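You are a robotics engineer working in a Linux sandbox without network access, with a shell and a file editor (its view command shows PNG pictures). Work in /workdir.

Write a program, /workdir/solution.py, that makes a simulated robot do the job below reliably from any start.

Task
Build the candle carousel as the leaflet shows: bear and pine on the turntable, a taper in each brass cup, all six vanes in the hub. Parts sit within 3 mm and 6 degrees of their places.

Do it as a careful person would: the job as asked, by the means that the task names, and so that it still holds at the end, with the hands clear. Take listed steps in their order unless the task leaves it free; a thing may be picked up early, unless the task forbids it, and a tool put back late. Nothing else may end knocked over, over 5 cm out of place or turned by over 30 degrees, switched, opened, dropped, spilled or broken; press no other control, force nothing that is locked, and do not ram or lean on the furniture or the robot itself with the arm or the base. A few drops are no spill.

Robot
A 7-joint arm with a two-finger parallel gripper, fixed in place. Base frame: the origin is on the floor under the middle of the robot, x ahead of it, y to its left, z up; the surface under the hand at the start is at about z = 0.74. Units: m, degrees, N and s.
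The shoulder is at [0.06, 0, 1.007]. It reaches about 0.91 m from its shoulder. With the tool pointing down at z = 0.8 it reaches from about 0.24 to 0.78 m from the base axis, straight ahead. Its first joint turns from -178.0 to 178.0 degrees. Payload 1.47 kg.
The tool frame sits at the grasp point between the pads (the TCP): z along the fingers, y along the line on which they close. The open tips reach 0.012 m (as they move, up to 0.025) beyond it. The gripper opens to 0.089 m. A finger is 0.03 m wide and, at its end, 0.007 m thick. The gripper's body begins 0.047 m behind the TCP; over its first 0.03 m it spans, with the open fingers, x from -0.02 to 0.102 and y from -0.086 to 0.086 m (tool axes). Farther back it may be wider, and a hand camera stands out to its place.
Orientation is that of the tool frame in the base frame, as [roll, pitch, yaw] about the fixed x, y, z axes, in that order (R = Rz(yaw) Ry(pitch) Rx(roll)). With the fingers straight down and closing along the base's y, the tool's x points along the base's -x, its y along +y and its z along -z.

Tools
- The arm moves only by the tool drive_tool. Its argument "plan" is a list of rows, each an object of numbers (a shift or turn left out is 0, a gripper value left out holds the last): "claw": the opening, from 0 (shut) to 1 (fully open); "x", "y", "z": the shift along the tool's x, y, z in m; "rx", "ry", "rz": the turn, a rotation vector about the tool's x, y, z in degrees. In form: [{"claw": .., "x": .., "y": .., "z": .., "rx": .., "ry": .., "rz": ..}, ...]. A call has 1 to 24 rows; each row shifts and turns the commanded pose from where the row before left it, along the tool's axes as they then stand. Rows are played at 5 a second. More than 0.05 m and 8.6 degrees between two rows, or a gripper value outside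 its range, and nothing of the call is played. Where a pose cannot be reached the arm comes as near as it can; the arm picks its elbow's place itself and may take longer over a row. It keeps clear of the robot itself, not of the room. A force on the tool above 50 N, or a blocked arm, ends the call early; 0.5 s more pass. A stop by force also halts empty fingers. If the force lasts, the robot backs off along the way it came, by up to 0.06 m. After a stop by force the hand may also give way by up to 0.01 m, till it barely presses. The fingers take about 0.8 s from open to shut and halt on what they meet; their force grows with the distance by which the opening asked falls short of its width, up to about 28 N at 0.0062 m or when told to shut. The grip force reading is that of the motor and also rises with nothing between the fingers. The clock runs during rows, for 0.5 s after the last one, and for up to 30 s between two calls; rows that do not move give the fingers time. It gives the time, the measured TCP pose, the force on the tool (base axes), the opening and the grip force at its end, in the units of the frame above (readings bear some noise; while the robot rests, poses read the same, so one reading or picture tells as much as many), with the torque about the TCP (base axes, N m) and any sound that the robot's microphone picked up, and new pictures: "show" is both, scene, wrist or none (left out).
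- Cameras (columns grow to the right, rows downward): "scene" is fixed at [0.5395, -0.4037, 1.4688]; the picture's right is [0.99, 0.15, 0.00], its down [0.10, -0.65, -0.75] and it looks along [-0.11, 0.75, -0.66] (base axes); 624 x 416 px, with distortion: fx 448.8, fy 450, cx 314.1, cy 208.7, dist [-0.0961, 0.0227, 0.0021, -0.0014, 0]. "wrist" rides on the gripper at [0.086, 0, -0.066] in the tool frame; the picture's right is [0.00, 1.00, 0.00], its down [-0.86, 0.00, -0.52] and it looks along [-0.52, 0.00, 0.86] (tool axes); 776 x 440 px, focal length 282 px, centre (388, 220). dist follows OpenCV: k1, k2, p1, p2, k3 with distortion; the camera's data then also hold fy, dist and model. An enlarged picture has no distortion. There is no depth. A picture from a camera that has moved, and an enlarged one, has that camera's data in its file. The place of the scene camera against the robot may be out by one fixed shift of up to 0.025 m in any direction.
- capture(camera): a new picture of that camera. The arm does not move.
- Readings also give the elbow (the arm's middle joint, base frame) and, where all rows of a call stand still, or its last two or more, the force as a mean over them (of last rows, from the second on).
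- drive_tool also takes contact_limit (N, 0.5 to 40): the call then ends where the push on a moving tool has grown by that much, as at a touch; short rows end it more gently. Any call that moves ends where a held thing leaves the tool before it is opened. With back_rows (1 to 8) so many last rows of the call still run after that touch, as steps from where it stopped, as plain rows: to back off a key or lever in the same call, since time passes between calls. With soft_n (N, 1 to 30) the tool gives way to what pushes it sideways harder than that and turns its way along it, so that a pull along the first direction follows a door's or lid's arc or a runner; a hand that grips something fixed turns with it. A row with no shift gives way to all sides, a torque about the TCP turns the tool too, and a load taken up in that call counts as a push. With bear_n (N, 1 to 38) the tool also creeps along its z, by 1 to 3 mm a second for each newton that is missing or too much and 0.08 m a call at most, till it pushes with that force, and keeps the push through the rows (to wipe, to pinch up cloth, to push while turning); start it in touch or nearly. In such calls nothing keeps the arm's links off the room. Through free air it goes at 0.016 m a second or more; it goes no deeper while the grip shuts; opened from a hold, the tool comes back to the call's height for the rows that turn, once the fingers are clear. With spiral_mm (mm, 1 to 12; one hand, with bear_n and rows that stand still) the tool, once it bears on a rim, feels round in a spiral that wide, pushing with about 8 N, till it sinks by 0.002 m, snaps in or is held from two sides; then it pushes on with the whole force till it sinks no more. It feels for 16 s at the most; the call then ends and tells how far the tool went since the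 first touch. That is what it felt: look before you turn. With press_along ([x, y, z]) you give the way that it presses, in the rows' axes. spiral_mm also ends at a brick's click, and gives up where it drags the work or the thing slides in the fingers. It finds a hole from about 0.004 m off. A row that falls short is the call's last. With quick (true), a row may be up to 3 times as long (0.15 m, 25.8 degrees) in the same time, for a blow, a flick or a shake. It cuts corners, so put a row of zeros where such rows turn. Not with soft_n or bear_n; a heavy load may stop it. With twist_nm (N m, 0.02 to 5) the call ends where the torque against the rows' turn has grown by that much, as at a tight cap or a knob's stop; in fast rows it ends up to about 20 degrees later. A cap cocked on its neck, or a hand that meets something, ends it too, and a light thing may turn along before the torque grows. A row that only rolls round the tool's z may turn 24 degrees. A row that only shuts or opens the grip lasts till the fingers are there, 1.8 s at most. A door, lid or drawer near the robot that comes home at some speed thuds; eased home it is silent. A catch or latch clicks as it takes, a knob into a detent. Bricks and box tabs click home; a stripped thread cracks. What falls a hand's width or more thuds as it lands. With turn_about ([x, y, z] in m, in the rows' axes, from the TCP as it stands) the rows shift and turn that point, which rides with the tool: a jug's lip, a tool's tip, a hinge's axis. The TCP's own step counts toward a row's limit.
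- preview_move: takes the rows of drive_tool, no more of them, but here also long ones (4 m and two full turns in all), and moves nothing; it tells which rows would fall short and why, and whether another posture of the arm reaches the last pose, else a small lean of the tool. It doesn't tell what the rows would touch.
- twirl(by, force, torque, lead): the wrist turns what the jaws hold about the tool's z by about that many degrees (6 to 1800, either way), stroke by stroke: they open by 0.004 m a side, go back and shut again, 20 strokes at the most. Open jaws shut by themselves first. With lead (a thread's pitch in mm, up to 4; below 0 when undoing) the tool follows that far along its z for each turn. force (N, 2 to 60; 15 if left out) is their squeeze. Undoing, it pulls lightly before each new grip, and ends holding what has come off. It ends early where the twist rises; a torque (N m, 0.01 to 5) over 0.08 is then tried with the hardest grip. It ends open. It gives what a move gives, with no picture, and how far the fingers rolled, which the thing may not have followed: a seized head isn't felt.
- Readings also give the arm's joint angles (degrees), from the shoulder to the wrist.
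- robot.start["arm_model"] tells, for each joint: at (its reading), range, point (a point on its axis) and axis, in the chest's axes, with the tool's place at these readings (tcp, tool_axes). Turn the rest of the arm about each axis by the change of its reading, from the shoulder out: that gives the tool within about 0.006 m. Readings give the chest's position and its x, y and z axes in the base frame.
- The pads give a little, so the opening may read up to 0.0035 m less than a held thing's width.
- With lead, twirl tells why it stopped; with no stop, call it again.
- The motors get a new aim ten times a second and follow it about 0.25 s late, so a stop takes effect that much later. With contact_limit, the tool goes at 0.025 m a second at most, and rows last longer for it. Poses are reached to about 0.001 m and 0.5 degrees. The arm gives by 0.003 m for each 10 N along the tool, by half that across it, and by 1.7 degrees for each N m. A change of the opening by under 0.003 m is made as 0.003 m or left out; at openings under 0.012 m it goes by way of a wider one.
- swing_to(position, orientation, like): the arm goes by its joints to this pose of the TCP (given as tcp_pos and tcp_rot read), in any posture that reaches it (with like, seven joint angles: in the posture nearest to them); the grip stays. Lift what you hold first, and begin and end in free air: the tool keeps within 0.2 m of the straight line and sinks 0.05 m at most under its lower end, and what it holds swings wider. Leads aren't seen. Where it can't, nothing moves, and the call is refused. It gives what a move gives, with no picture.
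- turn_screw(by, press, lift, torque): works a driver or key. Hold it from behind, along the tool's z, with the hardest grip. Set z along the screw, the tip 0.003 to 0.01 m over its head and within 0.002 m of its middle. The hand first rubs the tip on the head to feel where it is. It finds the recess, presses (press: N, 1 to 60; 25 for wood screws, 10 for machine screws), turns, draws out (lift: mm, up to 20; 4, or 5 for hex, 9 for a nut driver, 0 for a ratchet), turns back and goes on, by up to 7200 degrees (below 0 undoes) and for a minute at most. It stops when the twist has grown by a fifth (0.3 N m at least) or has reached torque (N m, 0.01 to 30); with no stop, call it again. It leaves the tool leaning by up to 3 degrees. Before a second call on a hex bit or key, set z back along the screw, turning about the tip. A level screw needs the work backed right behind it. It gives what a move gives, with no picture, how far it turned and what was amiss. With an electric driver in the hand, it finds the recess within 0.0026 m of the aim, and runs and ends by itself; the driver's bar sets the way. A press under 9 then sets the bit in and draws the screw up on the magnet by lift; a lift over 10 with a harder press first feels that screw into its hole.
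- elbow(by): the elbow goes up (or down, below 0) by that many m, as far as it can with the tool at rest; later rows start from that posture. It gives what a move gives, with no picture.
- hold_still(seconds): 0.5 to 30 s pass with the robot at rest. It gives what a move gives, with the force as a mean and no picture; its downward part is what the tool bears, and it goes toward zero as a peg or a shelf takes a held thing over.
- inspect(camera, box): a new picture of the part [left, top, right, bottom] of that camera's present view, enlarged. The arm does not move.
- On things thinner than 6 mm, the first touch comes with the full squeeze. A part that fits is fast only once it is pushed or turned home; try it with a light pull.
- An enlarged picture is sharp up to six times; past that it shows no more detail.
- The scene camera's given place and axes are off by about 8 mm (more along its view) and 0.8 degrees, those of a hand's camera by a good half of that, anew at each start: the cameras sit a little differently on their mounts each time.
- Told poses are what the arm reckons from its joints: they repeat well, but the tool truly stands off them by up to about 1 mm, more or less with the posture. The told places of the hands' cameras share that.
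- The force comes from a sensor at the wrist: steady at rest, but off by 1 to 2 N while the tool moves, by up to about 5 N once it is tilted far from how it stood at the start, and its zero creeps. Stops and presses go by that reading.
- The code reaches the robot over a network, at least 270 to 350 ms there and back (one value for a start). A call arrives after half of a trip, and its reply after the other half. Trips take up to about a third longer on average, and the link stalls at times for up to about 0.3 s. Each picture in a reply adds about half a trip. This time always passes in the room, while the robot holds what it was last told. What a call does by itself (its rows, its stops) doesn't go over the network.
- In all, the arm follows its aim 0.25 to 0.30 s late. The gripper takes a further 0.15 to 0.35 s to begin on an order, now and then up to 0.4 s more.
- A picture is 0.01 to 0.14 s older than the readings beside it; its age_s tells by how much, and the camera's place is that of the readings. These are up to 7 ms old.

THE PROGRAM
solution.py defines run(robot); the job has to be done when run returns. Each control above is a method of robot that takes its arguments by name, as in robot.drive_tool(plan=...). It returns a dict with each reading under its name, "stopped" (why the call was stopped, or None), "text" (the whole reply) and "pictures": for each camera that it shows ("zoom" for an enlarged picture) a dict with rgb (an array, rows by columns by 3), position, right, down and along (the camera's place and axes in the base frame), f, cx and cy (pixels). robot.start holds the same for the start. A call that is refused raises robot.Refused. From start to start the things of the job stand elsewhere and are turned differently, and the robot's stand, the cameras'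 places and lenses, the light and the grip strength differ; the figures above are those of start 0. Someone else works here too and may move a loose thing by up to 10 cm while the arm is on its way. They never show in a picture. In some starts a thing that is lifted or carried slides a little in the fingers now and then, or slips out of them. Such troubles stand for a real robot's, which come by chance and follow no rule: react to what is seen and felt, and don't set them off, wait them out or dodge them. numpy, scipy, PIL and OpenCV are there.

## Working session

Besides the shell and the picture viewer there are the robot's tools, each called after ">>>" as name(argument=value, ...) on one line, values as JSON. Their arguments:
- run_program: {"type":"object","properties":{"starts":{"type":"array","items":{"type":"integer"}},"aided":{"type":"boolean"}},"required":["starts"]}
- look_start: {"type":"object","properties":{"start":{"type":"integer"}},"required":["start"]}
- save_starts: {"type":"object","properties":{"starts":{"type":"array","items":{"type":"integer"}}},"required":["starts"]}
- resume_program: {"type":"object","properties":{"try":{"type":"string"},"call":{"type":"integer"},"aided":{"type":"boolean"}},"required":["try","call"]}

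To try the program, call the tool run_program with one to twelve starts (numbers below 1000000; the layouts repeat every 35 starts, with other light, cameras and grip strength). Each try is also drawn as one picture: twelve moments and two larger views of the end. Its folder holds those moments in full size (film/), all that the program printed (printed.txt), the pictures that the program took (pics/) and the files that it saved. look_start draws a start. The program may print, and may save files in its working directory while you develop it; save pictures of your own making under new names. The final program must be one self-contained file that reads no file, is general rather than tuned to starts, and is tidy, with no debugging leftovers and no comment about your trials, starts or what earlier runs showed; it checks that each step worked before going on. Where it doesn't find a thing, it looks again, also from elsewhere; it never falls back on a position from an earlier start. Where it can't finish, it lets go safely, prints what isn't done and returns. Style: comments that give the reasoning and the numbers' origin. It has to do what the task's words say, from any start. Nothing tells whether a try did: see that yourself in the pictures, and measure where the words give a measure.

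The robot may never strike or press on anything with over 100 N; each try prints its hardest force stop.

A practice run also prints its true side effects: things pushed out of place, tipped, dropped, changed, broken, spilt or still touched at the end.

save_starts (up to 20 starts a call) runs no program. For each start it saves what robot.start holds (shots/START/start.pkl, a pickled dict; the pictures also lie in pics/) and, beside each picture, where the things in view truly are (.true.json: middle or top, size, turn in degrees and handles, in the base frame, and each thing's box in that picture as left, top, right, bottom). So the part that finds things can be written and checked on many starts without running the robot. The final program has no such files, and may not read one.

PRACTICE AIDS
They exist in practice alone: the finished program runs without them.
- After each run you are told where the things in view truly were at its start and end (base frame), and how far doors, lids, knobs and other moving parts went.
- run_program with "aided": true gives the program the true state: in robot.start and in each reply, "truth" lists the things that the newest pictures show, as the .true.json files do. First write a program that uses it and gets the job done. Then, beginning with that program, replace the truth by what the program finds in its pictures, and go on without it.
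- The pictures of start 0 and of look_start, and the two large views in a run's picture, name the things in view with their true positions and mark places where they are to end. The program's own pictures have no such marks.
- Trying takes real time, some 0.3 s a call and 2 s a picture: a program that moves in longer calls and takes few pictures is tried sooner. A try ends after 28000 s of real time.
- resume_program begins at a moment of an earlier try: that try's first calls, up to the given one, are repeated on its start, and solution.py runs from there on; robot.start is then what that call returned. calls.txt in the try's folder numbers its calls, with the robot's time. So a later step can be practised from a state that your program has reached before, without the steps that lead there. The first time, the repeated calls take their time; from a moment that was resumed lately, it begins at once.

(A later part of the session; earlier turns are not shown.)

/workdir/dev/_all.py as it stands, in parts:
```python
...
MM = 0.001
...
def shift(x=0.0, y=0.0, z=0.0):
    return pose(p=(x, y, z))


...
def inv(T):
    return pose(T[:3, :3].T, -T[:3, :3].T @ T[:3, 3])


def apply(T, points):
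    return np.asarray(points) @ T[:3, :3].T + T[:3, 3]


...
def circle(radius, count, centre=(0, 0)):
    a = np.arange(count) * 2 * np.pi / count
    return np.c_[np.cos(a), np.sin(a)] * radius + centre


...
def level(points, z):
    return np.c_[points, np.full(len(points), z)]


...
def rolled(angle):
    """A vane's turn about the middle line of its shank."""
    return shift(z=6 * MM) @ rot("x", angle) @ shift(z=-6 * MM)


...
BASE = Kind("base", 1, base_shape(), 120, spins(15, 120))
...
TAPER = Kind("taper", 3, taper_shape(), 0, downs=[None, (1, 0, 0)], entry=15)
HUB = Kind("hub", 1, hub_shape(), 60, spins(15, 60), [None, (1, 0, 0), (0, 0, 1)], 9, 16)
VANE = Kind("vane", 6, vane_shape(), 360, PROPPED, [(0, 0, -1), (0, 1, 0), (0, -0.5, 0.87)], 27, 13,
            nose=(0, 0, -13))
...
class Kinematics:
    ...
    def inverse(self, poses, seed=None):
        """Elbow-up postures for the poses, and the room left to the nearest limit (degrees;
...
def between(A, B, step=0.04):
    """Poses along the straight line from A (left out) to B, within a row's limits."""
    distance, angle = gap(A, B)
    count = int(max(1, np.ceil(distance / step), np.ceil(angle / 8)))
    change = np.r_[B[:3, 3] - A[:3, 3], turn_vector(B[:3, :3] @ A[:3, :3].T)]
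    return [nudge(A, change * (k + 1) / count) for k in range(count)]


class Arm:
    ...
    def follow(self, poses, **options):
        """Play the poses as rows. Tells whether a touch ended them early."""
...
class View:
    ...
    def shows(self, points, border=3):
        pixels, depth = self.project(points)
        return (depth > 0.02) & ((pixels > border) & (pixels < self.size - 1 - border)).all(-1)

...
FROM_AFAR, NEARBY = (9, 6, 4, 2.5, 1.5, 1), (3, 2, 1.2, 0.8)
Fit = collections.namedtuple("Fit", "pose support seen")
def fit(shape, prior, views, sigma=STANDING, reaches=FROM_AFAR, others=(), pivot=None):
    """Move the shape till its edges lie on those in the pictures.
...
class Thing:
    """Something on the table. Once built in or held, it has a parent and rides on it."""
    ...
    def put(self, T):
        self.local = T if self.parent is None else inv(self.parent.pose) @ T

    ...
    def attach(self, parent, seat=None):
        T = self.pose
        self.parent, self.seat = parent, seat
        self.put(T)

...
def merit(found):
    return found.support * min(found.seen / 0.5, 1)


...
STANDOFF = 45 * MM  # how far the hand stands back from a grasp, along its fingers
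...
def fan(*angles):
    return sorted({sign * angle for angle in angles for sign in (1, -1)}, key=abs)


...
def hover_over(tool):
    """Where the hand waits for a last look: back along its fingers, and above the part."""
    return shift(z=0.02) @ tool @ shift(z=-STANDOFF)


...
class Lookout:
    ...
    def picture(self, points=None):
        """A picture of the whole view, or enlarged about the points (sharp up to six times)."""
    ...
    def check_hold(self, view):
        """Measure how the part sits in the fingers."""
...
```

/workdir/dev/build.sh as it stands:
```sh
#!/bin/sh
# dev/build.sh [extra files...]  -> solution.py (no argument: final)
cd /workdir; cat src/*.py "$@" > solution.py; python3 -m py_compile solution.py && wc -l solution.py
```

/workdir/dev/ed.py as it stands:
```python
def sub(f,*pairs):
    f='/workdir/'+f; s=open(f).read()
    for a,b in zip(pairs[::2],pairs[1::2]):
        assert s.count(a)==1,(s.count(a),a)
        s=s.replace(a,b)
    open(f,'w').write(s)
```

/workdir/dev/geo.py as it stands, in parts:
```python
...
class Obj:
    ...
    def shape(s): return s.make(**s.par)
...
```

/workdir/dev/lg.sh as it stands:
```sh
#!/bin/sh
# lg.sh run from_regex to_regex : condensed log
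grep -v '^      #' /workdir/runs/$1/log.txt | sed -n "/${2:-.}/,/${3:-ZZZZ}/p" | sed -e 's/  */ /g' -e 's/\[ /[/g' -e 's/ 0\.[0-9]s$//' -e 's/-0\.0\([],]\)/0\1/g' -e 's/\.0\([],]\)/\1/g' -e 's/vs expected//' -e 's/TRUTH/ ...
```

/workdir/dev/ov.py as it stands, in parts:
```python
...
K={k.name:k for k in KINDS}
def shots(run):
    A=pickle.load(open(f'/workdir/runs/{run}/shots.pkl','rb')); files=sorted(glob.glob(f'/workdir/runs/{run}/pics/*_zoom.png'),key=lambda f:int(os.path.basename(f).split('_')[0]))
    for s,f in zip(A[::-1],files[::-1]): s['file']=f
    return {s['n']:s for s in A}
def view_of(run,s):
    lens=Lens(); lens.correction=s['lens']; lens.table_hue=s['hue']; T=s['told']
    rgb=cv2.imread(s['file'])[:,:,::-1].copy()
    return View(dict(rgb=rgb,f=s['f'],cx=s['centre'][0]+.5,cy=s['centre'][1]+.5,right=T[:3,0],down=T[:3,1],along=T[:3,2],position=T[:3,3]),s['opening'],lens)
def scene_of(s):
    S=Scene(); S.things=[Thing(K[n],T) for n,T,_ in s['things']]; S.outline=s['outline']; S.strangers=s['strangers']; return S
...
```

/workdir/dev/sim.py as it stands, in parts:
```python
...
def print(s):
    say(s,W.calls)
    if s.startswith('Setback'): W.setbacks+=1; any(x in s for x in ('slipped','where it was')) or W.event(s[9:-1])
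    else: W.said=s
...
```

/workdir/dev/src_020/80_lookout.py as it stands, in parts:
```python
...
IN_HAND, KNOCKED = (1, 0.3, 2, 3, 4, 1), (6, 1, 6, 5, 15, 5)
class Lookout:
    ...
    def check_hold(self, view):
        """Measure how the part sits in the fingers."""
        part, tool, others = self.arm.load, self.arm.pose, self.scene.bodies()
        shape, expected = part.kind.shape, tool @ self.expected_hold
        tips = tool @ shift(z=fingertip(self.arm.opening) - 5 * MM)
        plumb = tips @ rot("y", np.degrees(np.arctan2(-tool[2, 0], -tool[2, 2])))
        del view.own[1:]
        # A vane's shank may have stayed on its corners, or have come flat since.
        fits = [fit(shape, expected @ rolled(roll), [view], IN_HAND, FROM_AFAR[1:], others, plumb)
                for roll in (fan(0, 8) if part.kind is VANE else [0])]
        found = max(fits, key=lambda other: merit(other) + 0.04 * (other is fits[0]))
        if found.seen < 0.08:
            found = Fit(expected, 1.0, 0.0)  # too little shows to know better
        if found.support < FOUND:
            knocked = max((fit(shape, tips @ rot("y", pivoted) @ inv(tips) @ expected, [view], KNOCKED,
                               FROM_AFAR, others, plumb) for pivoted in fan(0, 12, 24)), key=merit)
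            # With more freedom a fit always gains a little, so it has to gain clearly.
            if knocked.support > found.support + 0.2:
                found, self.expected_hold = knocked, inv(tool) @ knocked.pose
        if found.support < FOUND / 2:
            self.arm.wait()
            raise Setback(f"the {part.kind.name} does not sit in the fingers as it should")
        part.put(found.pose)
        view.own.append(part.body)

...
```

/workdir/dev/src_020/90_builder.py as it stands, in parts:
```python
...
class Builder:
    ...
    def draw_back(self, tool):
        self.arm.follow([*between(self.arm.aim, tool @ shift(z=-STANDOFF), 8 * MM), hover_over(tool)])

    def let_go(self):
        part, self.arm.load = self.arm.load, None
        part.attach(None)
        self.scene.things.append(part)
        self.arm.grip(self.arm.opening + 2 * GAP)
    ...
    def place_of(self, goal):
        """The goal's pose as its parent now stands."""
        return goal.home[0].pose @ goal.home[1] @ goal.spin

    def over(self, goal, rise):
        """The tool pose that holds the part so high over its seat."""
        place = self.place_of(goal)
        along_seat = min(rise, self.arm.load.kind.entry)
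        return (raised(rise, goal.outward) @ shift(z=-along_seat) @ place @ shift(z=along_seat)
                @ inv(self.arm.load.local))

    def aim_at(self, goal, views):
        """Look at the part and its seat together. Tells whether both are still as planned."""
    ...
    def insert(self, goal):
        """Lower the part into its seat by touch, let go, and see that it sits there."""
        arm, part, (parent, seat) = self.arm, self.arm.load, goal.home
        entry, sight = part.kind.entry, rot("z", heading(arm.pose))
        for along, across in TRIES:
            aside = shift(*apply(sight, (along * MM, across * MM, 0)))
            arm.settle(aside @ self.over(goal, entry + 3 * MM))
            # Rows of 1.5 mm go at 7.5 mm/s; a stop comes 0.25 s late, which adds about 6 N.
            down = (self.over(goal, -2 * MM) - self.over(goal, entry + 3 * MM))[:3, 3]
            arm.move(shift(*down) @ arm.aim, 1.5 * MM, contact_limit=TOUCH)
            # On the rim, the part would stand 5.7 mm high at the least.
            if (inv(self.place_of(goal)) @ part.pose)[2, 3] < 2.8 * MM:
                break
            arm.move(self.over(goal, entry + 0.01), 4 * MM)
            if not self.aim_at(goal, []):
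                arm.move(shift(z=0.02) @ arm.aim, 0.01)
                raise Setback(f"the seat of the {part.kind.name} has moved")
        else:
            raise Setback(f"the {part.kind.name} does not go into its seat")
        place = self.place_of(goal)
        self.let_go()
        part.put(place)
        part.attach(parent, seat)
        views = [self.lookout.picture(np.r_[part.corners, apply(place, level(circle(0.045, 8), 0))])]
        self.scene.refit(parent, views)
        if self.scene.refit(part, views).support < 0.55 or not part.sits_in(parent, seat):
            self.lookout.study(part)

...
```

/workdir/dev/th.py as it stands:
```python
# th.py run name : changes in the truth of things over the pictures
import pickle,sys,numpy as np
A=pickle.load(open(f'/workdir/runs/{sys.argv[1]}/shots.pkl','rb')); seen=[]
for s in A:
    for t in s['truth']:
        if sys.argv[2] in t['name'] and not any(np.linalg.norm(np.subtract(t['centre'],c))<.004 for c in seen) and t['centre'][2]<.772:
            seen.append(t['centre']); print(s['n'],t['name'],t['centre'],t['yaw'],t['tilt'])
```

```bash
cd /workdir; cat dev/h3.py | head -30; for r in runs/02*_start* runs/019_start*; do grep -h "^    hold" $r/log.txt | sed -e 's/  */ /g' -e 's/\[ /[/g' | awk -v r=$(basename $r) '{ if (match($0,/TRUTH d\[[^]]*\]/)) { s=substr($0,RSTART+8,RLENGTH-9); split(s,a," "); if (a[3]>1.8 && a[3]<20) print r,$2,$3,$4,"dz",a[3] } }' ; done | awk '{k=$1" "$2; n[k]++; l[k]=l[k]" "$3"/"$6} END{for(k in n) print k,l[k]}' | sort | cut -c1-200
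```

```text
from ov import *
import lib
@functools.lru_cache(64)
def open_hand(opening_mm):
    boxes = hand_boxes(opening_mm * MM)[:6] + MM * np.array([(-0.7, 0, 0), (0.7, 0.7, 0.7)])
    boxes[:, 0, 2] = np.maximum(boxes[:, 0, 2], -70 * MM)
    boxes[3:5, 0, 1] = min(opening_mm / 2, 8) * MM
    shape = Shape("black")
    for corners in box_corners(boxes):
        shape.add_solid(corners / MM)
    return shape.done(0)
def truth_of(d,name,c):
    t=[t for t in d['truth'] if name in t['name']]
    return min(t,key=lambda t:np.linalg.norm(c-t['centre'])) if t else None
def load(kind='vane'):
    D=[d for d in pickle.load(open('held.pkl','rb')) if d['load'][0]==kind]
    ALL=pickle.load(open('held.pkl','rb')); off={}
    for run in {d['run'] for d in D}:
        o=[]
        for d in ALL:
            if d['run']==run:
                T=[T for n,T,_ in d['things'] if n=='base'][0]; c=apply(T,BASE.shape.centre); t=truth_of(d,'base',c)
                if t: o.append(c-t['centre'])
        off[run]=np.median(o,0)
    for d in D: d['off']=off[d['run']]
    return D
def est(d,v,others,variant,kind=VANE):
    tool=v.tool; expected=tool@d['first']; shape=kind.shape
    plumb = tool @ rot("y", np.degrees(np.arctan2(-tool[2, 0], -tool[2, 2])))
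    if variant>0: v.own=[(open_hand(round(d['opening']/MM*2)/2),tool)]
019_start109 vane  s0.54/5. s0.60/3.8 s0.60/3.6 s0.63/3.2 s0.54/2.7 s0.58/3.2 s0.38/1.9 s0.38/2.2
019_start117 pine  s0.00/2.1 s0.00/1.9
020_start143 vane  s0.56/2. s0.52/2.8
020_start152 turntable  s0.52/4.4 s0.52/3.7 s0.51/3.4 s0.52/3.6 s0.53/3.5 s0.53/2.9 s0.54/3.
020_start170 turntable  s0.50/3.5 s0.47/3.2 s0.47/4. s0.48/3.7 s0.47/3.4 s0.46/3.8 s0.48/2.8 s0.49/3. s0.48/3.6 s0.49/3.2 s0.46/2.8
```

```bash
cd /workdir; cat > dev/h8.py <<'EOF'
# check_hold on all saved in-hand pictures of some runs; height error against the truth
from ov import *
import sys
class A: pass
R=[]
runs=[os.path.basename(r) for p in sys.argv[2:] for r in sorted(glob.glob(f'/workdir/runs/{p}*'))]
for run in runs:
    S=shots(run); o=[]
    for d in S.values():
        b=[T for n,T,_ in d['things'] if n=='base']; t=[t for t in d['truth'] if 'base' in t['name']]
        if b and t: o.append(apply(b[0],BASE.shape.centre)-t[0]['centre'])
    off=np.median(o,0)
    for n,d in sorted(S.items()):
        if not d['load'] or (sys.argv[1]!='all' and d['load'][0] not in sys.argv[1].split(',')): continue
        kind=K[d['load'][0]]
        v=view_of(run,d); L=Lookout.__new__(Lookout); L.scene=scene_of(d); L.arm=A(); L.arm.pose=v.tool; L.arm.opening=d['opening']; L.arm.wait=lambda:0
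        p=L.arm.load=Thing(kind,d['load'][2]); p.parent=L.arm; L.expected_hold=d['load'][2]
        c0=apply(v.tool@d['load'][2],kind.shape.centre)
        if not v.shows(c0[None],-50)[0]: continue
        try: L.check_hold(v)
        except Setback: print('setback',run,n); continue
        c=apply(p.pose,kind.shape.centre if kind is not TAPER else (0,0,.0425))
        t=[t for t in d['truth'] if kind.name in t['name'] and 'holder' not in t['name'] and (kind is HUB or 'hub' not in t['name'])]
        if not t: continue
        t=min(t,key=lambda t:np.linalg.norm(c-t['centre']))
        if np.linalg.norm(c-t['centre'])>.03: continue
        R.append((kind.name,run,n,(c-t['centre']-off)*1e3))
for k in sorted({r[0] for r in R}):
    q=[r for r in R if r[0]==k]; e=np.array([r[3] for r in q]); z=e[:,2]-np.median(e[:,2])
    print(k,len(q),'z bias %.1f'%np.median(e[:,2]),'|z| p50/90/98',np.percentile(np.abs(z),(50,90,98)).round(1),'xy',np.percentile(np.hypot(*e[:,:2].T),(50,90,98)).round(1),[(r[1][-3:],r[2],round(x,1)) for r,x in zip(q,z) if abs(x)>1.6][:14])
EOF
time OMP_NUM_THREADS=1 dev/py h8.py all 020_ 2>&1 | tail -20
```

```text
bear 80 z bias -0.6 |z| p50/90/98 [0.3 0.9 1.3] xy [0.7 1.4 1.7] []
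hub 49 z bias -0.2 |z| p50/90/98 [0.2 1.1 1.4] xy [0.6 1.  1.3] []
pine 79 z bias -1.0 |z| p50/90/98 [0.3 0.8 1. ] xy [0.8 1.4 1.6] []
taper 218 z bias -0.7 |z| p50/90/98 [0.3 1.  1.3] xy [0.7 1.1 1.4] []
turntable 72 z bias 0.1 |z| p50/90/98 [0.5 2.9 3.4] xy [0.6 1.1 1.5] [('152', 84, np.float64(3.8)), ('152', 89, np.float64(3.1)), ('152', 93, np.float64(2.8)), ('152', 101, np.float64(3.0)), ('152', 108, np.float64(2.9)), ('152', 112, np.float64(2.3)), ('152', 119, np.float64(2.4)), ('170', 89, np.float64(3.0)), ('170', 90, np.float64(2.6)), ('170', 92, np.float64(3.5)), ('170', 100, np.float64(3.1)), ('170', 105, np.float64(2.9)), ('170', 110, np.float64(3.3)), ('170', 117, np.float64(2.3))]
vane 298 z bias -0.2 |z| p50/90/98 [0.4 1.  1.6] xy [0.7 1.3 1.9] [('143', 381, np.float64(1.7)), ('143', 383, np.float64(2.5)), ('143', 469, np.float64(-4.5)), ('149', 640, np.float64(-1.6)), ('149', 642, np.float64(-1.7)), ('152', 490, np.float64(-2.0))]
real	0m43.160s
user	0m42.331s
sys	0m0.439s
```

```bash
cd /workdir; grep -n "def merit" -A5 src/*.py; dev/py - <<'EOF'
from ed import sub
sub('src/80_lookout.py','''        # A vane's shank may have stayed on its corners, or have come flat since.
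        fits = [fit(shape, expected @ rolled(roll), [view], IN_HAND, FROM_AFAR[1:], others, plumb)
                for roll in (fan(0, 8) if part.kind is VANE else [0])]
        found = max(fits, key=lambda other: merit(other) + 0.04 * (other is fits[0]))
''','''        # The part may have slid down by twice the prior's spread; a vane's shank may have stayed on
        # its corners, or have come flat since.
        guesses = [expected, shift(z=-4 * MM) @ expected]
        guesses += [expected @ rolled(roll) for roll in fan(8) if part.kind is VANE]
        fits = [fit(shape, guess, [view], IN_HAND, FROM_AFAR[1:], others, plumb) for guess in guesses]
        found = max(fits, key=lambda other: merit(other) + 0.04 * (other is fits[0]))
        if found.support > fits[0].support + 0.12:
            self.expected_hold = inv(tool) @ found.pose
''')
EOF
dev/build.sh dev/spy.py; cat dev/lib.py | head -8; time OMP_NUM_THREADS=1 dev/py h8.py all 020_ 2>&1 | sed 's/np.float64//g' | tail -20
```

```text
src/60_scene.py:115:def merit(found):
src/60_scene.py-116-    return found.support * min(found.seen / 0.5, 1)
src/60_scene.py-117-
src/60_scene.py-118-
src/60_scene.py-119-def best_fit(kind, T, views, others, sigma=STANDING, enough=1.0):
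src/60_scene.py-120-    """Fit from T and from the poses that could be mistaken for it, till one is good enough."""
2655 solution.py
import glob,os
_src=''.join(open(f).read() for f in sorted(glob.glob('/workdir/src/*.py')))
open('/workdir/dev/_all.py','w').write(_src)
exec(compile(_src,'/workdir/dev/_all.py','exec'))
import pickle,time,sys,json
sys.path.insert(0,'/workdir/dev')
from show import mont
np.set_printoptions(precision=1,suppress=True,linewidth=170)
bear 80 z bias -0.6 |z| p50/90/98 [0.3 0.9 1.3] xy [0.7 1.4 1.7] []
hub 49 z bias -0.2 |z| p50/90/98 [0.2 0.6 1.1] xy [0.5 0.9 1.3] []
pine 79 z bias -1.0 |z| p50/90/98 [0.4 0.8 1. ] xy [0.8 1.4 1.6] []
taper 218 z bias -0.7 |z| p50/90/98 [0.4 1.3 2.9] xy [0.7 1.2 1.4] [('143', 219, (-2.6)), ('143', 221, (-2.8)), ('145', 283, (-3.0)), ('145', 317, (-3.9)), ('146', 220, (-3.9)), ('146', 222, (-2.8)), ('149', 417, (-2.5)), ('149', 421, (-1.9)), ('149', 422, (-1.8)), ('149', 426, (-2.0)), ('149', 454, (-2.4)), ('149', 461, (-3.1)), ('152', 421, (-2.4)), ('165', 240, (-3.5))]
turntable 72 z bias -0.0 |z| p50/90/98 [0.3 0.6 0.8] xy [0.6 1.1 1.4] []
vane 298 z bias -0.2 |z| p50/90/98 [0.3 1.  1.4] xy [0.7 1.3 1.8] [('143', 469, (-4.5)), ('149', 640, (-1.6)), ('149', 642, (-1.7)), ('152', 490, (-2.0))]
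real	1m0.286s
user	1m0.026s
sys	0m0.680s
```

```bash
cd /workdir; dev/py - <<'EOF'
from ed import sub
sub('src/80_lookout.py','''        # The part may have slid down by twice the prior's spread; a vane's shank may have stayed on
        # its corners, or have come flat since.
        guesses = [expected, shift(z=-4 * MM) @ expected]
        guesses += [expected @ rolled(roll) for roll in fan(8) if part.kind is VANE]
        fits = [fit(shape, guess, [view], IN_HAND, FROM_AFAR[1:], others, plumb) for guess in guesses]
        found = max(fits, key=lambda other: merit(other) + 0.04 * (other is fits[0]))
        if found.support > fits[0].support + 0.12:
            self.expected_hold = inv(tool) @ found.pose
        if found.seen < 0.08:
            found = Fit(expected, 1.0, 0.0)  # too little shows to know better
''','''        # A vane's shank may have stayed on its corners, or have come flat since.
        fits = [fit(shape, expected @ rolled(roll), [view], IN_HAND, FROM_AFAR[1:], others, plumb)
                for roll in (fan(0, 8) if part.kind is VANE else [0])]
        found = max(fits, key=lambda other: merit(other) + 0.04 * (other is fits[0]))
        if found.seen < 0.08:
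            found = Fit(expected, 1.0, 0.0)  # too little shows to know better
        # A slide down is mostly along the line of sight, where a fit needs a start near the truth.
        slid = fit(shape, shift(z=-4 * MM) @ expected, [view], IN_HAND, FROM_AFAR[1:], others, plumb)
        if merit(slid) > found.support + 0.1:
            found, self.expected_hold = slid, inv(tool) @ slid.pose
''')
sub('src/90_builder.py','''            # On the rim, the part would stand 5.7 mm high at the least.
            if (inv(self.place_of(goal)) @ part.pose)[2, 3] < 2.8 * MM:
''','''            # On the rim, the part would stand as high as its entry: 5.7 mm for a figure, more for others.
            if (inv(self.place_of(goal)) @ part.pose)[2, 3] < max(2.8 * MM, entry / 3):
''')
EOF
time OMP_NUM_THREADS=1 dev/py h8.py all 020_ 2>&1 | sed 's/np.float64//g' | tail -20;  ctx(){ W=170 dev/lg.sh $1 | awk -v pat="$2" -v a=$3 -v b=$4 '$0~pat&&!f{f=NR} {l[NR]=$0} END{for(i=f-a;i<f+b;i++) print l[i]}'; }; ctx 020_start149 "fell short" 16 75 | grep -v "^ refit \(base\|turntable\|vane\|candle\|taper\|bear\|hub\)"; grep '#21[5-9] ' runs/020_start149/log.txt
```

```text
bear 80 z bias -0.6 |z| p50/90/98 [0.3 0.9 1.3] xy [0.7 1.4 1.7] []
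hub 49 z bias -0.2 |z| p50/90/98 [0.2 1.  1.4] xy [0.5 0.9 1.3] []
pine 79 z bias -1.0 |z| p50/90/98 [0.3 0.8 1. ] xy [0.8 1.4 1.6] []
taper 218 z bias -0.7 |z| p50/90/98 [0.3 1.  1.3] xy [0.7 1.1 1.4] []
turntable 72 z bias -0.0 |z| p50/90/98 [0.3 0.6 0.8] xy [0.6 1.1 1.4] []
vane 298 z bias -0.2 |z| p50/90/98 [0.3 1.  1.4] xy [0.7 1.3 1.9] [('143', 381, (1.7)), ('143', 469, (-4.5)), ('149', 640, (-1.6)), ('149', 642, (-1.7)), ('152', 490, (-2.0))]
 hold pine s0.58 seen0.27  [-0.1,-0.1,-0.4] [-0.3,-0.6,0.2] T d[-0.9 -0.3 -0.9] yaw 0 tilt 1/1
 hold pine s0.59 seen0.27  [-0.2,-0.1,-0.5] [-0.4,-0.5,0.3] T d[-1. -0.3 -0.9] yaw 0 tilt 0/1
 hold pine s0.47 seen0.30  [-0.3,-0.1,0] [-0.2,1.1,0.2] T d[-0.7 -0.7 -1.2] yaw -0 tilt 2/1
 hold pine s0.53 seen0.29  [-1,-0.1,-0.5] [-0.2,1.4,0.1] T d[-0.6 -0.8 -1. ] yaw -0 tilt 0/2
 insert
 settled [0.5 -1.2 0.3] 0.2deg
 lowered: touched True short [0.3 -0.6 5. ]
 hold pine s0.65 seen0.28  [-1.4,-0.1,-0.7] [-0.3,2,0.2] T d[-0.7 -0.8 -0.3] yaw 0 tilt 0/2
 settled [0.5 0.2 -0.5] 0.2deg
 lowered: touched True short [0.4 -0.6 1.5]
PRINT Setback: the arm fell short: out of reach. t 409.4 call 219
SURVEY t 413.4
 AUDIT
 refit pine s0.27 seen1.6/10 moved [-1.9 -0.8 0.7] 4.5deg T d[-0.4 0.6 0.3] yaw -3 tilt 4/0
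 search leaflet effort0 +1 2s ['[611.6,616.6,740] [0,0,-54]']
 search pine effort0 +0 2s []
 search pine effort2 +0 2s []
 search pine effort0 +0 0s []
 search pine effort1 +0 0s []
 search pine effort2 +0 0s []
 search pine effort0 +0 0s []
 search pine effort1 +0 0s []
 search pine effort2 +0 0s []
 search pine effort0 +0 1s []
 search pine effort1 +0 0s []
 search pine effort2 +0 1s []
 search pine effort0 +0 0s []
 search pine effort1 +0 0s []
 search pine effort2 +0 0s []
 surveyed 21s missing ['pine'] strangers 190
STEP pine t 520.7 call 286
PRINT Setback: no loose pine is to be seen. t 520.7 call 286
SURVEY t 525.0
 AUDIT
 search leaflet effort0 +1 1s ['[611.6,616.6,740] [0,0,-54]']
 search pine effort0 +0 1s []
 search pine effort2 +0 1s []
 search pine effort0 +0 0s []
 search pine effort1 +0 0s []
 search pine effort2 +0 0s []
 search pine effort0 +0 0s []
 search pine effort1 +0 0s []
 search pine effort2 +0 0s []
 search pine effort0 +0 0s []
 search pine effort1 +0 0s []
 search pine effort2 +0 0s []
 search pine effort0 +0 1s []
 search pine effort1 +0 0s []
 search pine effort2 +0 1s []
 search pine effort0 +0 0s []
 search pine effort1 +0 0s []
 search pine effort2 +0 0s []
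 surveyed 20s missing ['pine'] strangers 1
      #215 drive t401.4 n2 [0.3643, 0.4094, 0.8258] [-179.3, 42.2, 47.0] w0.008 F[0.8, 0.0, -0.4] q[51, 56, 1, 57, 3, 108, 5] ''
      #216 drive t402.8 n2 [0.3655, 0.4103, 0.8254] [-179.3, 42.2, 46.9] w0.008 F[0.7, 0.1, -0.2] q[51, 57, 1, 56, 3, 109, 5] ''
      #217 drive t405.6 n9 [0.3653, 0.4106, 0.8167] [-179.4, 42.2, 46.9] w0.008 F[0.4, -0.3, 0.6] q[51, 58, 1, 56, 3, 108, 5] ''
      #218 drive t407.3 n2 [0.3653, 0.4106, 0.8168] [-179.4, 42.2, 46.9] w0.0161 F[0.4, -0.2, 0.2] q[51, 58, 1, 56, 3, 108, 5] ''
      #219 drive t409.4 n7 [0.3826, 0.4286, 0.8447] [-179.3, 42.2, 47.0] w0.0161 F[0.4, -0.2, -0.9] q[51, 72, 1, 25, 3, 124, 6] ''
real	0m58.637s
user	0m58.935s
sys	0m0.625s
```

```bash
cd /workdir; cat src/60_scene.py; W=150 dev/lg.sh 020_start149 | awk '/no loose pine/{c++} c>=2' | head -24
```

```text
# ---------------------------------------------------------------------------
# What stands where
# ---------------------------------------------------------------------------

# The share of its edges that the pictures bear out: about a quarter for a wrong pose, a half for
# a small dark thing from afar, three quarters from close by.
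FOUND, SURE = 0.4, 0.65
# With less than this share of its edges in sight, a thing that spins freely cannot be placed.
GLIMPSE = 0.35
# How a thing is searched for: by colour as it usually stands, by its edges where it lies on
# something of its own colour, and on any of its sides.
USUAL, ON_WOOD, FALLEN = range(3)
# The play of the carousel's bearings, as spreads about the seat; both spin freely.
PLAY = {TURNTABLE: (0.8, 0.8, 0.8, 0.8, 0.8, 15), HUB: (1.5, 1.5, 0.8, 2, 2, 15)}
# How far a part may be from its place, as the task gives it. A vane whose peg is home sits as
# well as it can; it droops by 4 degrees in its socket, and as much again on a tipped hub.
TOLERANCE, DROOP = (3 * MM, 6), (3 * MM, 14)


class Thing:
    """Something on the table. Once built in or held, it has a parent and rides on it."""

    def __init__(self, kind, T):
        self.kind, self.local = kind, T
        self.parent, self.seat, self.firm = None, None, False

    @property
    def pose(self):
        return self.local if self.parent is None else self.parent.pose @ self.local

    def put(self, T):
        self.local = T if self.parent is None else inv(self.parent.pose) @ T

    def turn_least(self, T):
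        """Go to T, or to the twin of it that is turned least from the present pose."""
        spin = heading(inv(self.pose) @ T)
        self.put(T @ rot("z", (wrap(spin, self.kind.period) if self.kind.period else 0) - spin))

    def attach(self, parent, seat=None):
        T = self.pose
        self.parent, self.seat = parent, seat
        self.put(T)

    @property
    def body(self):
        return self.kind.shape, self.pose

    @property
    def cloud(self):
        return apply(self.pose, self.kind.shape.cloud)

    @property
    def corners(self):
        return apply(self.pose, self.kind.shape.corners)

    @property
    def centre(self):
        return apply(self.pose, self.kind.shape.centre)

    @property
    def standing(self):
        return lean(self.pose) < 3 and abs(self.pose[2, 3] - TABLE) < 2.5 * MM

    def misfit(self, place):
        """Distance and angle from a place; the spin of a part on a round seat does not count."""
        change = inv(place) @ self.pose
        spin = wrap(heading(change), self.kind.period) if self.kind in (BEAR, PINE, VANE) else 0
        return np.linalg.norm(change[:3, 3]), np.hypot(lean(change), spin)

    def sits_in(self, parent, seat):
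        limits = DROOP if self.kind is VANE else TOLERANCE
        return bool(np.all(np.less(self.misfit(parent.pose @ seat), limits)))


def tipping(sockets):
    """How the hub leans with vanes in these sockets. A vane's weight acts 67 mm out and the hub
    weighs about two and a half vanes; once that turns it over the 13 mm rim of the collar, it
    leans as far as the spigot lets it."""
    pull = sum((socket[:3, 0] for socket in sockets), np.zeros(3))
    if 67 * np.linalg.norm(pull) < 13 * (2.5 + len(sockets)):
        return np.eye(4)
    towards = rot("z", np.degrees(np.arctan2(pull[1], pull[0])))
    return towards @ shift(12.5 * MM) @ rot("y", 4.5) @ shift(-13 * MM) @ inv(towards)


def share_shown(view, shape, T, others=()):
    probes = apply(T, some(shape.cloud, 30))
    return (view.shows(probes) & ~view.hidden(probes, others)).mean()


def telling_views(views, shape, T, most=5):
    """The views that show the most of the shape, and show it largest."""
    def worth(view):
        distance = np.linalg.norm(view.camera[:3, 3] - apply(T, shape.centre))
        return share_shown(view, shape, T) ** 2 * view.f / distance
    return sorted(views, key=worth, reverse=True)[:most]


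def colour_share(views, shape, T, others):
    """The share of a shape's visible points that have its colours; a half if none shows."""
    index, matches = some(np.arange(len(shape.core)), 80), [np.full(10, 0.5)]
    probes = apply(T, shape.core[index])
    for view in views:
        seen = view.shows(probes) & ~view.hidden(probes, others)
        rgb = view.rgb[tuple(view.project(probes[seen])[0][:, ::-1].round().astype(int).T)]
        colours = shape.cloud_colours[index[seen]]
        # In the shade a dark part loses its hue, but it shows less red than the table, and wood more.
        dark = (hues(rgb) - view.lens.table_hue) @ (1, 0, 1) < 0
        matches.append(np.where(np.isin(colours, DARK), dark, view.lens.likeness(rgb, colours)))
    return np.concatenate(matches).mean()


def merit(found):
    return found.support * min(found.seen / 0.5, 1)


def best_fit(kind, T, views, others, sigma=STANDING, enough=1.0):
    """Fit from T and from the poses that could be mistaken for it, till one is good enough."""
    views, best = telling_views(views, kind.shape, T), Fit(T, 0.0, 0.0)
    for doubt in kind.doubts:
        best = max(best, fit(kind.shape, T @ doubt, views, sigma, others=others), key=merit)
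        if best.support > (min(enough, 0.75) if kind is VANE else enough):
            break
    return right_way_up(best, views, others) if kind is VANE else best


def right_way_up(found, views, others):
    """Turned over, a vane looks the same but for its peg. Gives the fit whose peg is borne out and
    not sunk in the table or in anything else, unless that has a hole for it."""
    def worth(rival):
        tip = apply(rival.pose, VANE.nose[None] * 0.8)
        sunk = tip[0, 2] < TABLE - MM or any(
            shape.clearance(apply(inv(T), tip))[0] < -MM
            and not any(gap(T @ hole, rival.pose)[0] < 6 * MM for hole in SLOTS + SOCKETS) for shape, T in others)
        return merit(rival) - 0.1 * sunk + 0.01 * (rival is found)

    return max(found, fit(VANE.shape, found.pose @ rolled(180), views, IN_SEAT, NEARBY, others), key=worth)


class Scene:
    def __init__(self):
        self.things, self.outline, self.strangers = [], None, np.zeros((0, 3))
        self.doubted = []  # (kind, pose) that a close look did not bear out

    def all(self, kind):
        return [thing for thing in self.things if thing.kind is kind]

    def one(self, kind):
        return next(iter(self.all(kind)), None)

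    def loose(self, kind):
        return [thing for thing in self.all(kind) if thing.parent is None]

    def children(self, parent):
        return [thing for thing in self.things if thing.parent is parent]

    def family(self, thing):
        """The thing and all that rides on it, parents first."""
        return [thing] + [kin for child in self.children(thing) for kin in self.family(child)]

    def bodies(self, *but):
        return [thing.body for thing in self.things if thing not in but]

    def in_doubt(self, kind, T):
        return any(other is kind and alike(kind, T, place, 0.01, 20) for other, place in self.doubted)

    def missing(self):
        return [kind for kind in KINDS if len(self.all(kind)) < kind.count]

    def undone(self):
        """The steps that lack parts, in the leaflet's order."""
        return [kind for kind in STEPS if len(self.all(kind)) - len(self.loose(kind)) < kind.count]

    def open_seats(self, kind):
        """(parent, seat) for the empty seats that the carousel so far offers this kind."""
        carrier, seats = STEPS.get(kind, (None, ()))
        return [(parent, seat) for parent in self.all(carrier) for seat in seats
                if (carrier is BASE or parent.parent)
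                and not any(child.seat is seat for child in self.children(parent))]

    def adopt(self):
        """Count the loose parts that sit in a proper seat as built in."""
        for kind in STEPS:
            for part in self.loose(kind):
                for parent, seat in self.open_seats(kind):
                    if part.sits_in(parent, seat):
                        part.attach(parent, seat)

    def loosen(self, thing):
        for kin in self.family(thing):
            kin.attach(None)

    def overlaps(self, kind, T, leeway=1):
        """Whether a thing at T would run through a known one or through the table."""
        core = apply(T, some(kind.shape.core, 150))
        inside = core[:, 2] < TABLE - 2 * MM
        for shape, other in self.bodies():
            inside |= shape.clearance(apply(inv(other), core)) < 0
        # The solids have no holes, and a taper stands in its block with a fifth of its length.
        return inside.mean() > leeway * (0.35 if kind is TAPER else 0.2)

    def disc(self):
        """Points all over the disc in which vanes on the hub may spin."""
        return [apply(hub.pose @ spin @ SOCKETS[0], some(VANE.shape.cloud, 100))
                for hub in self.all(HUB) if hub.parent for spin in spins(10, 360)]

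    def lying_on(self, thing):
        """The other loose parts that lie over this one."""
        cloud, covers = thing.cloud, []
        tree = cKDTree(cloud[:, :2])
        for other in self.things:
            if other is not thing and other.parent is None and other.kind in STEPS:
                distance, index = tree.query(other.cloud[:, :2])
                over = distance < 2 * MM
                if over.any() and np.median(other.cloud[over, 2] - cloud[index[over], 2]) > 0:
                    covers.append(other)
        return covers

    def left_its_place(self, thing, view):
        """Whether the picture shows bare table where a quarter or more of the thing should be."""
        probes = apply(thing.pose, some(thing.kind.shape.core, 120))
        probes = probes[view.shows(probes) & ~view.hidden(probes, [])]
        if len(probes) < 50:
            return False
        # Bare for 3 mm around, so that a thin thing need not be placed exactly.
        pixels, depth = view.project(probes)
        bare = cv2.distanceTransform((view.colour_map("table") > 127).astype(np.uint8), cv2.DIST_L2, 3)
        return (bare[tuple(pixels[:, ::-1].round().astype(int).T)] > 3 * MM * view.f / depth).mean() > 0.25

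    def refit(self, thing, views):
        """Bring a thing's pose up to date if the pictures bear it out; gives the fit."""
        kind, vanes = thing.kind, self.children(thing) * (thing.kind is HUB)
        if vanes:
            self.follow_vanes(thing, views)
        prior, others = thing.pose, self.bodies(thing)
        if thing.parent is None:
            sigma = STANDING if thing.standing else IN_SEAT if kind is TAPER and lean(prior) < 6 else FREE
            if thing.standing:
                prior = shift(*prior[:3, 3]) @ rot("z", heading(prior))
        else:
            seat, sigma = thing.parent.pose @ thing.seat, PLAY.get(kind, IN_SEAT)
            if kind in PLAY:
                prior = seat @ rot("z", heading(inv(seat) @ prior)) @ tipping([vane.seat for vane in vanes])
        found = fit(kind.shape, prior, telling_views(views, kind.shape, prior), sigma, NEARBY, others)
        if kind in PLAY and thing.parent and found.seen < GLIMPSE:
            return found
        if found.support < SURE and (thing.parent is None or kind in PLAY) and not vanes:
            found = max(found, best_fit(kind, prior, views, others, sigma, SURE + 0.1),
                        key=lambda other: merit(other) + 0.04 * (other is found))
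        if found.support > FOUND:
            thing.turn_least(found.pose)
        return found

    def follow_vanes(self, hub, views):
        """Spin the hub to where its vanes show, if they plainly are not where they were."""
        def suits(angle):
            T = hub.pose @ rot("z", angle)
            return np.mean([colour_share(views, VANE.shape, T @ vane.local, []) for vane in self.children(hub)])

        views = telling_views(views, HUB.shape, hub.pose, 3)
        if suits(0) < 0.75:
            # Three or six vanes suit several spins alike; the least is taken.
            angle = max(range(-180, 180, 4), key=lambda angle: suits(angle) - abs(angle) / 4000)
            if suits(angle) > max(suits(0) + 0.12, 0.7):
                hub.put(hub.pose @ rot("z", angle))

    def looks_right(self, thing, views):
        """From 0 to 1, how well the pictures show the thing's colours in its place. This serves
        where its edges are lost in the shade."""
        return colour_share(views, *thing.body, self.bodies(thing))

    def in_its_seat(self, part, found, views, likeness):
        """Whether a built-in part sits as it should; failing a fit, whether it looks that much like it."""
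        if found.support < FOUND and self.looks_right(part, views) < likeness:
            return False
        return part.sits_in(part.parent, part.seat)

    def find_base(self, top):
        """Nothing else is as large and red, so its colour finds it, whatever stands on it.
        Tells whether it did."""
        top.explain([])
        guesses = [base.pose for base in self.all(BASE)] + [T for _, T in top.search(BASE, self.outline, most=3)]
        found = max((best_fit(BASE, T, top.views, []) for T in guesses), key=merit, default=None)
        # The camera's seat is not yet known at the first look, which spoils the fit.
        if not found or (self.all(BASE) and found.support < FOUND - 0.1):
            return False
        if not self.all(BASE):
            self.things.append(Thing(BASE, found.pose))
        self.one(BASE).turn_least(found.pose)
        return True

    def take_stock(self, top):
        """Keep the loose things that are still in their places, and search for the rest."""
        for thing in [thing for thing in self.things if not thing.parent and thing.kind is not BASE]:
            if thing.kind is LEAFLET or self.refit(thing, top.views).support < FOUND:
                self.things.remove(thing)
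        self.search_all(top, (USUAL, FALLEN))

    def find_strangers(self, top):
        top.explain(self.bodies())
        self.strangers = top.strangers(self.outline)

    def hiding_places(self):
        """Where a part may lie unseen from above, as (points, things): at anything unknown, and
        on or beside the larger things."""
        places, unknown = [], self.strangers[self.strangers[:, 2] < TABLE + 0.025]
        unknown = unknown[np.linalg.norm(unknown[:, :2], axis=1) < 1.0]
        while len(unknown) and len(places) < 3:
            near = np.linalg.norm(unknown - unknown[0], axis=1) < 0.12
            places.append((unknown[near], []))
            unknown = unknown[~near]
        return places + [(thing.cloud, [thing]) for kind in (HOLDER, BASE, BLOCK, TURNTABLE)
                         for thing in self.loose(kind)]

    def search_all(self, top, efforts):
        for effort in efforts:
            for kind in self.missing():
                while kind in self.missing() and self.search(kind, top, effort):
                    self.adopt()

    def guesses(self, kind, top, effort):
        """Rough poses with the spreads of their priors: the seats for this kind in the kit and
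        on the carousel, and then what the top view offers."""
        store, slots = STORES.get(kind, (None, ()))
        seats = [(thing, slot) for thing in self.all(store) for slot in slots] + self.open_seats(kind)
        seats = [parent.pose @ seat @ spin for parent, seat in seats
                 for spin in (kind.doubts if kind in PLAY else [np.eye(4)])]
        rests = (0,) if effort == USUAL else range(len(kind.rests))
        heights = (0, 12 * MM, 22 * MM)[:3 if effort != USUAL and kind in STEPS else 1 + (kind is VANE)]
        top.explain(self.bodies())
        finds = [T for _, T in top.search(kind, self.outline, rests, heights, 16, effort == ON_WOOD)
                 if not self.overlaps(kind, T, 2)]
        sigma = (FREE if kind is VANE or (effort != USUAL and kind in STEPS)
                 else ON_END if kind is TAPER else STANDING)
        return ([(T, IN_SEAT) for T in seats if not self.overlaps(kind, T)]
                + [(T, sigma) for T in finds[:kind.count - len(self.all(kind)) + 2 + effort]])

    def candidates(self, kind, top, effort):
        """Fits from all guesses, the best first."""
        fits = []
        for T, sigma in self.guesses(kind, top, effort):
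            if kind is LEAFLET:
                # Its print is full of false edges, and its colour alone places it well enough.
                return [Fit(T, 1.0, 1.0)]
            if sigma is IN_SEAT:
                fits.append(fit(kind.shape, T, telling_views(top.views, kind.shape, T), sigma,
                                NEARBY, self.bodies()))
            elif not any(found.support > SURE and alike(kind, T, found.pose, 0.02, 45)
                         for found in fits):
                fits.append(best_fit(kind, T, top.views, self.bodies(), sigma))
        # No part that the arm is to take lies a metre from it.
        return sorted((found for found in fits if found.seen > 0.7
                       and (kind not in STEPS or np.linalg.norm(found.pose[:2, 3]) < 1.05)
                       and (found.support > SURE or not self.in_doubt(kind, found.pose))), key=merit, reverse=True)

    def search(self, kind, top, effort):
        """Add what can be found of this kind. Tells whether there was anything."""
        fits, before = self.candidates(kind, top, effort), len(self.things)
        # Pale wood has strong edges all over, so a vane has to do better than other things.
        # Doubtful finds wait until the sure ones have explained their part of the pictures.
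        least = SURE if effort == ON_WOOD else FOUND + 0.12 * (kind is VANE or effort == FALLEN)
        least = max([least] + [found.support - 0.15 for found in fits])
        for found in fits:
            if found.support > least and kind in self.missing() and not self.overlaps(kind, found.pose):
                self.things.append(Thing(kind, found.pose))
        return len(self.things) > before

    def reconsider(self, thing, found, top):
        """Search afresh for a thing whose fit is doubtful, and keep the best pose."""
        self.things.remove(thing)
        for effort in (FALLEN, ON_WOOD):
            if found.support < SURE:
                rivals = [rival for rival in self.candidates(thing.kind, top, effort)
                          if not self.overlaps(thing.kind, rival.pose)]
                found = max([found, *rivals], key=merit)
        if found.support > FOUND:
            thing.put(found.pose)
            self.things.append(thing)
        return found
PRINT Setback: no loose pine is to be seen. t 641.4 call 362
SURVEY t 645.8
 AUDIT
 refit base s0.58 seen2.5/3 moved [-0.1 0.3 0. ] 1.0deg T d[0.1 0.3 0.7] yaw 0 tilt 0/0
 refit turntable s0.67 seen2.5/3 moved [0. -0. 0.] 0.1deg misfit 0.5mm 0.3deg T d[0.2 0.6 0.9] yaw 1 tilt 0/0
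 refit bear s0.49 seen2.1/3 moved [-0.1 0.1 -0. ] 0.2deg misfit 1.0mm 1.4deg T d[-0.2 0.7 0.6] yaw 0 tilt 1/0
 refit hub s0.63 seen4.6/10 moved [-0.1 0.5 0.1] 0.6deg T d[0. 1.5 0.3] yaw -0 tilt 0/0
 refit taper s0.60 seen3.7/10 moved [-0.3 0. 0.2] 0.4deg T d[0. 0.6 0.6] yaw -0 tilt 0/0
 refit taper s0.57 seen3.6/10 moved [-0.1 -0.1 0.1] 0.4deg T d[-0.5 1. 1.1] yaw 0 tilt 0/0
 refit taper s0.62 seen3.4/10 moved [-0.3 -0.2 0.2] 0.4deg T d[0.2 1. 0.8] yaw 0 tilt 0/0
 refit vane holder s0.65 seen2.9/10 moved [-0.5 0.1 0.3] 0.4deg T d[-0.8 0.7 0.8] yaw 0 tilt 0/0
 refit vane holder s0.69 seen3.8/10 moved [-0.3 0.6 0.2] 0.3deg T d[-1. 1.4 0.6] yaw 0 tilt 0/0
 refit candle block s0.58 seen4.1/10 moved [-0.3 0.3 0.1] 0.1deg
 refit vane s0.72 seen3.5/10 moved [0.2 0.5 -0.3] 0.8deg T d[-0. 1.9 1.5] yaw -0 tilt 27/29
 refit vane s0.77 seen2.8/10 moved [-0.7 0.5 -0.7] 0.8deg T d[-0.8 1.6 1.8] yaw -0 tilt 35/33
 refit vane s0.73 seen4.4/10 moved [0.1 0.5 2.2] 1.1deg T d[-0.3 0.7 2. ] yaw 0 tilt 35/33
 refit vane s0.70 seen2.8/10 moved [0.1 -0.1 0.1] 2.3deg T d[0. -0.5 2.4] yaw -1 tilt 35/33
 refit vane s0.66 seen4.1/10 moved [-0.2 0.4 1.6] 1.4deg T d[-0.3 1. 2.4] yaw 0 tilt 34/31
 refit vane s0.70 seen3.1/10 moved [-0.8 0.3 0.1] 1.2deg T d[-0.1 1.3 1.7] yaw -0 tilt 0/1
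 search leaflet effort0 +1 2s ['[611.6,616.6,740] [0,0,-54]']
 search pine effort0 +0 1s []
 search pine effort2 +0 1s []
 search pine effort0 +1 0s ['[352.1,397.7,773.6] [-0.3,0.3,45]']
 surveyed 13s missing [] strangers 0
```

```bash
cd /workdir; dev/py - <<'EOF'
from ed import sub
sub('src/90_builder.py','''        self.arm.follow([*between(self.arm.aim, tool @ shift(z=-STANDOFF), 8 * MM), hover_over(tool)])

    def let_go(self):
        part, self.arm.load = self.arm.load, None
        part.attach(None)
''','''        """Back along the fingers and then up, as far as the arm reaches."""
        poses = np.array([*between(self.arm.aim, tool @ shift(z=-STANDOFF), 8 * MM), hover_over(tool)])
        self.arm.follow(poses[self.arm.chain.inverse(poses, self.arm.joints)[1] > -90])

    def let_go(self, parent=None, seat=None):
        part, self.arm.load = self.arm.load, None
        part.attach(parent, seat)
''','''        place = self.place_of(goal)
        self.let_go()
        part.put(place)
        part.attach(parent, seat)
        views = [self.lookout.picture(np.r_[part.corners, apply(place, level(circle(0.045, 8), 0))])]
''','''        part.put(self.place_of(goal))
        self.let_go(parent, seat)
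        views = [self.lookout.picture(np.r_[part.corners, apply(part.pose, level(circle(0.045, 8), 0))])]
''')
EOF
W=150 dev/lg.sh 020_start163 | grep -n "SURVEY\|surveyed\|search vane\|PRINT\|STEP vane" | cut -c1-220 | head -60; dev/py th.py 020_start163 vane | head -20
```

```text
1:SURVEY t 5.4
8: search vane holder effort0 +1 4s ['[570.5,177.3,739.6] [0,0,-45.1]']
9: search vane holder effort0 +1 3s ['[290.3,402.3,739.7] [0,0,135]']
13: search vane effort0 +4 6s ['[403.5,604.8,752.1] [-33.6,8,-79.2]','[487.6,503.1,752.9] [-33.4,8.9,-40.6]','[593.9,379.7,752.4] [-33.1,8.5,-49.2]','[20
14: search vane effort0 +0 5s []
15: search vane effort2 +0 9s []
17: search vane effort0 +0 5s []
18: search vane effort1 +0 7s []
19: search vane effort2 +0 8s []
20: search vane effort0 +1 3s ['[527.9,49.3,752.8] [-2.5,-0.6,75.6]']
21: search vane effort0 +0 2s []
22: search vane effort1 +0 4s []
23: search vane effort2 +0 5s []
24: search vane effort0 +0 4s []
25: search vane effort1 +0 4s []
26: search vane effort2 +0 6s []
27: search vane effort0 +0 3s []
28: search vane effort1 +0 5s []
29: search vane effort2 +0 5s []
30: search vane effort0 +0 2s []
31: search vane effort1 +0 4s []
32: search vane effort2 +0 5s []
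33: search vane effort0 +0 3s []
34: search vane effort1 +0 5s []
35: search vane effort2 +0 4s []
36: surveyed 141s missing ['vane'] strangers 44
253:STEP vane t 742.5 call 345
283:STEP vane t 823.6 call 377
312:STEP vane t 895.0 call 411
340:STEP vane t 973.6 call 445
366:STEP vane t 1039.6 call 478
377:STEP vane t 1104.3 call 505
403:STEP vane t 1159.1 call 537
404:PRINT Setback: no loose vane is to be seen. t 1159.1 call 537
405:SURVEY t 1162.7
424: search vane effort0 +0 4s []
425: search vane effort2 +0 7s []
426: search vane effort0 +0 4s []
427: search vane effort1 +0 6s []
428: search vane effort2 +0 6s []
429: search vane effort0 +1 2s ['[222.2,421.5,756.4] [-27.5,11,-81.7]']
430: surveyed 41s missing [] strangers 18
431:STEP vane t 1274.7 call 588
472:PRINT The carousel is built. t 1356.1 call 632
5 vane hub [0.794, -0.055, 0.749] 82.0 0
5 carousel vane [0.229, 0.371, 0.75] -82.0 29
5 carousel vane [0.154, 0.496, 0.747] -163.0 33
5 carousel vane [0.412, 0.554, 0.747] -79.0 33
5 carousel vane [0.539, 0.1, 0.757] 76.0 2
5 carousel vane [0.627, 0.342, 0.747] -49.0 33
5 carousel vane [0.525, 0.471, 0.747] -41.0 33
7 vane holder [0.314, 0.428, 0.752] 135.0 0
9 vane holder [0.569, 0.178, 0.752] -45.0 0
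509 carousel vane [0.199, 0.541, 0.747] -32.0 33
```

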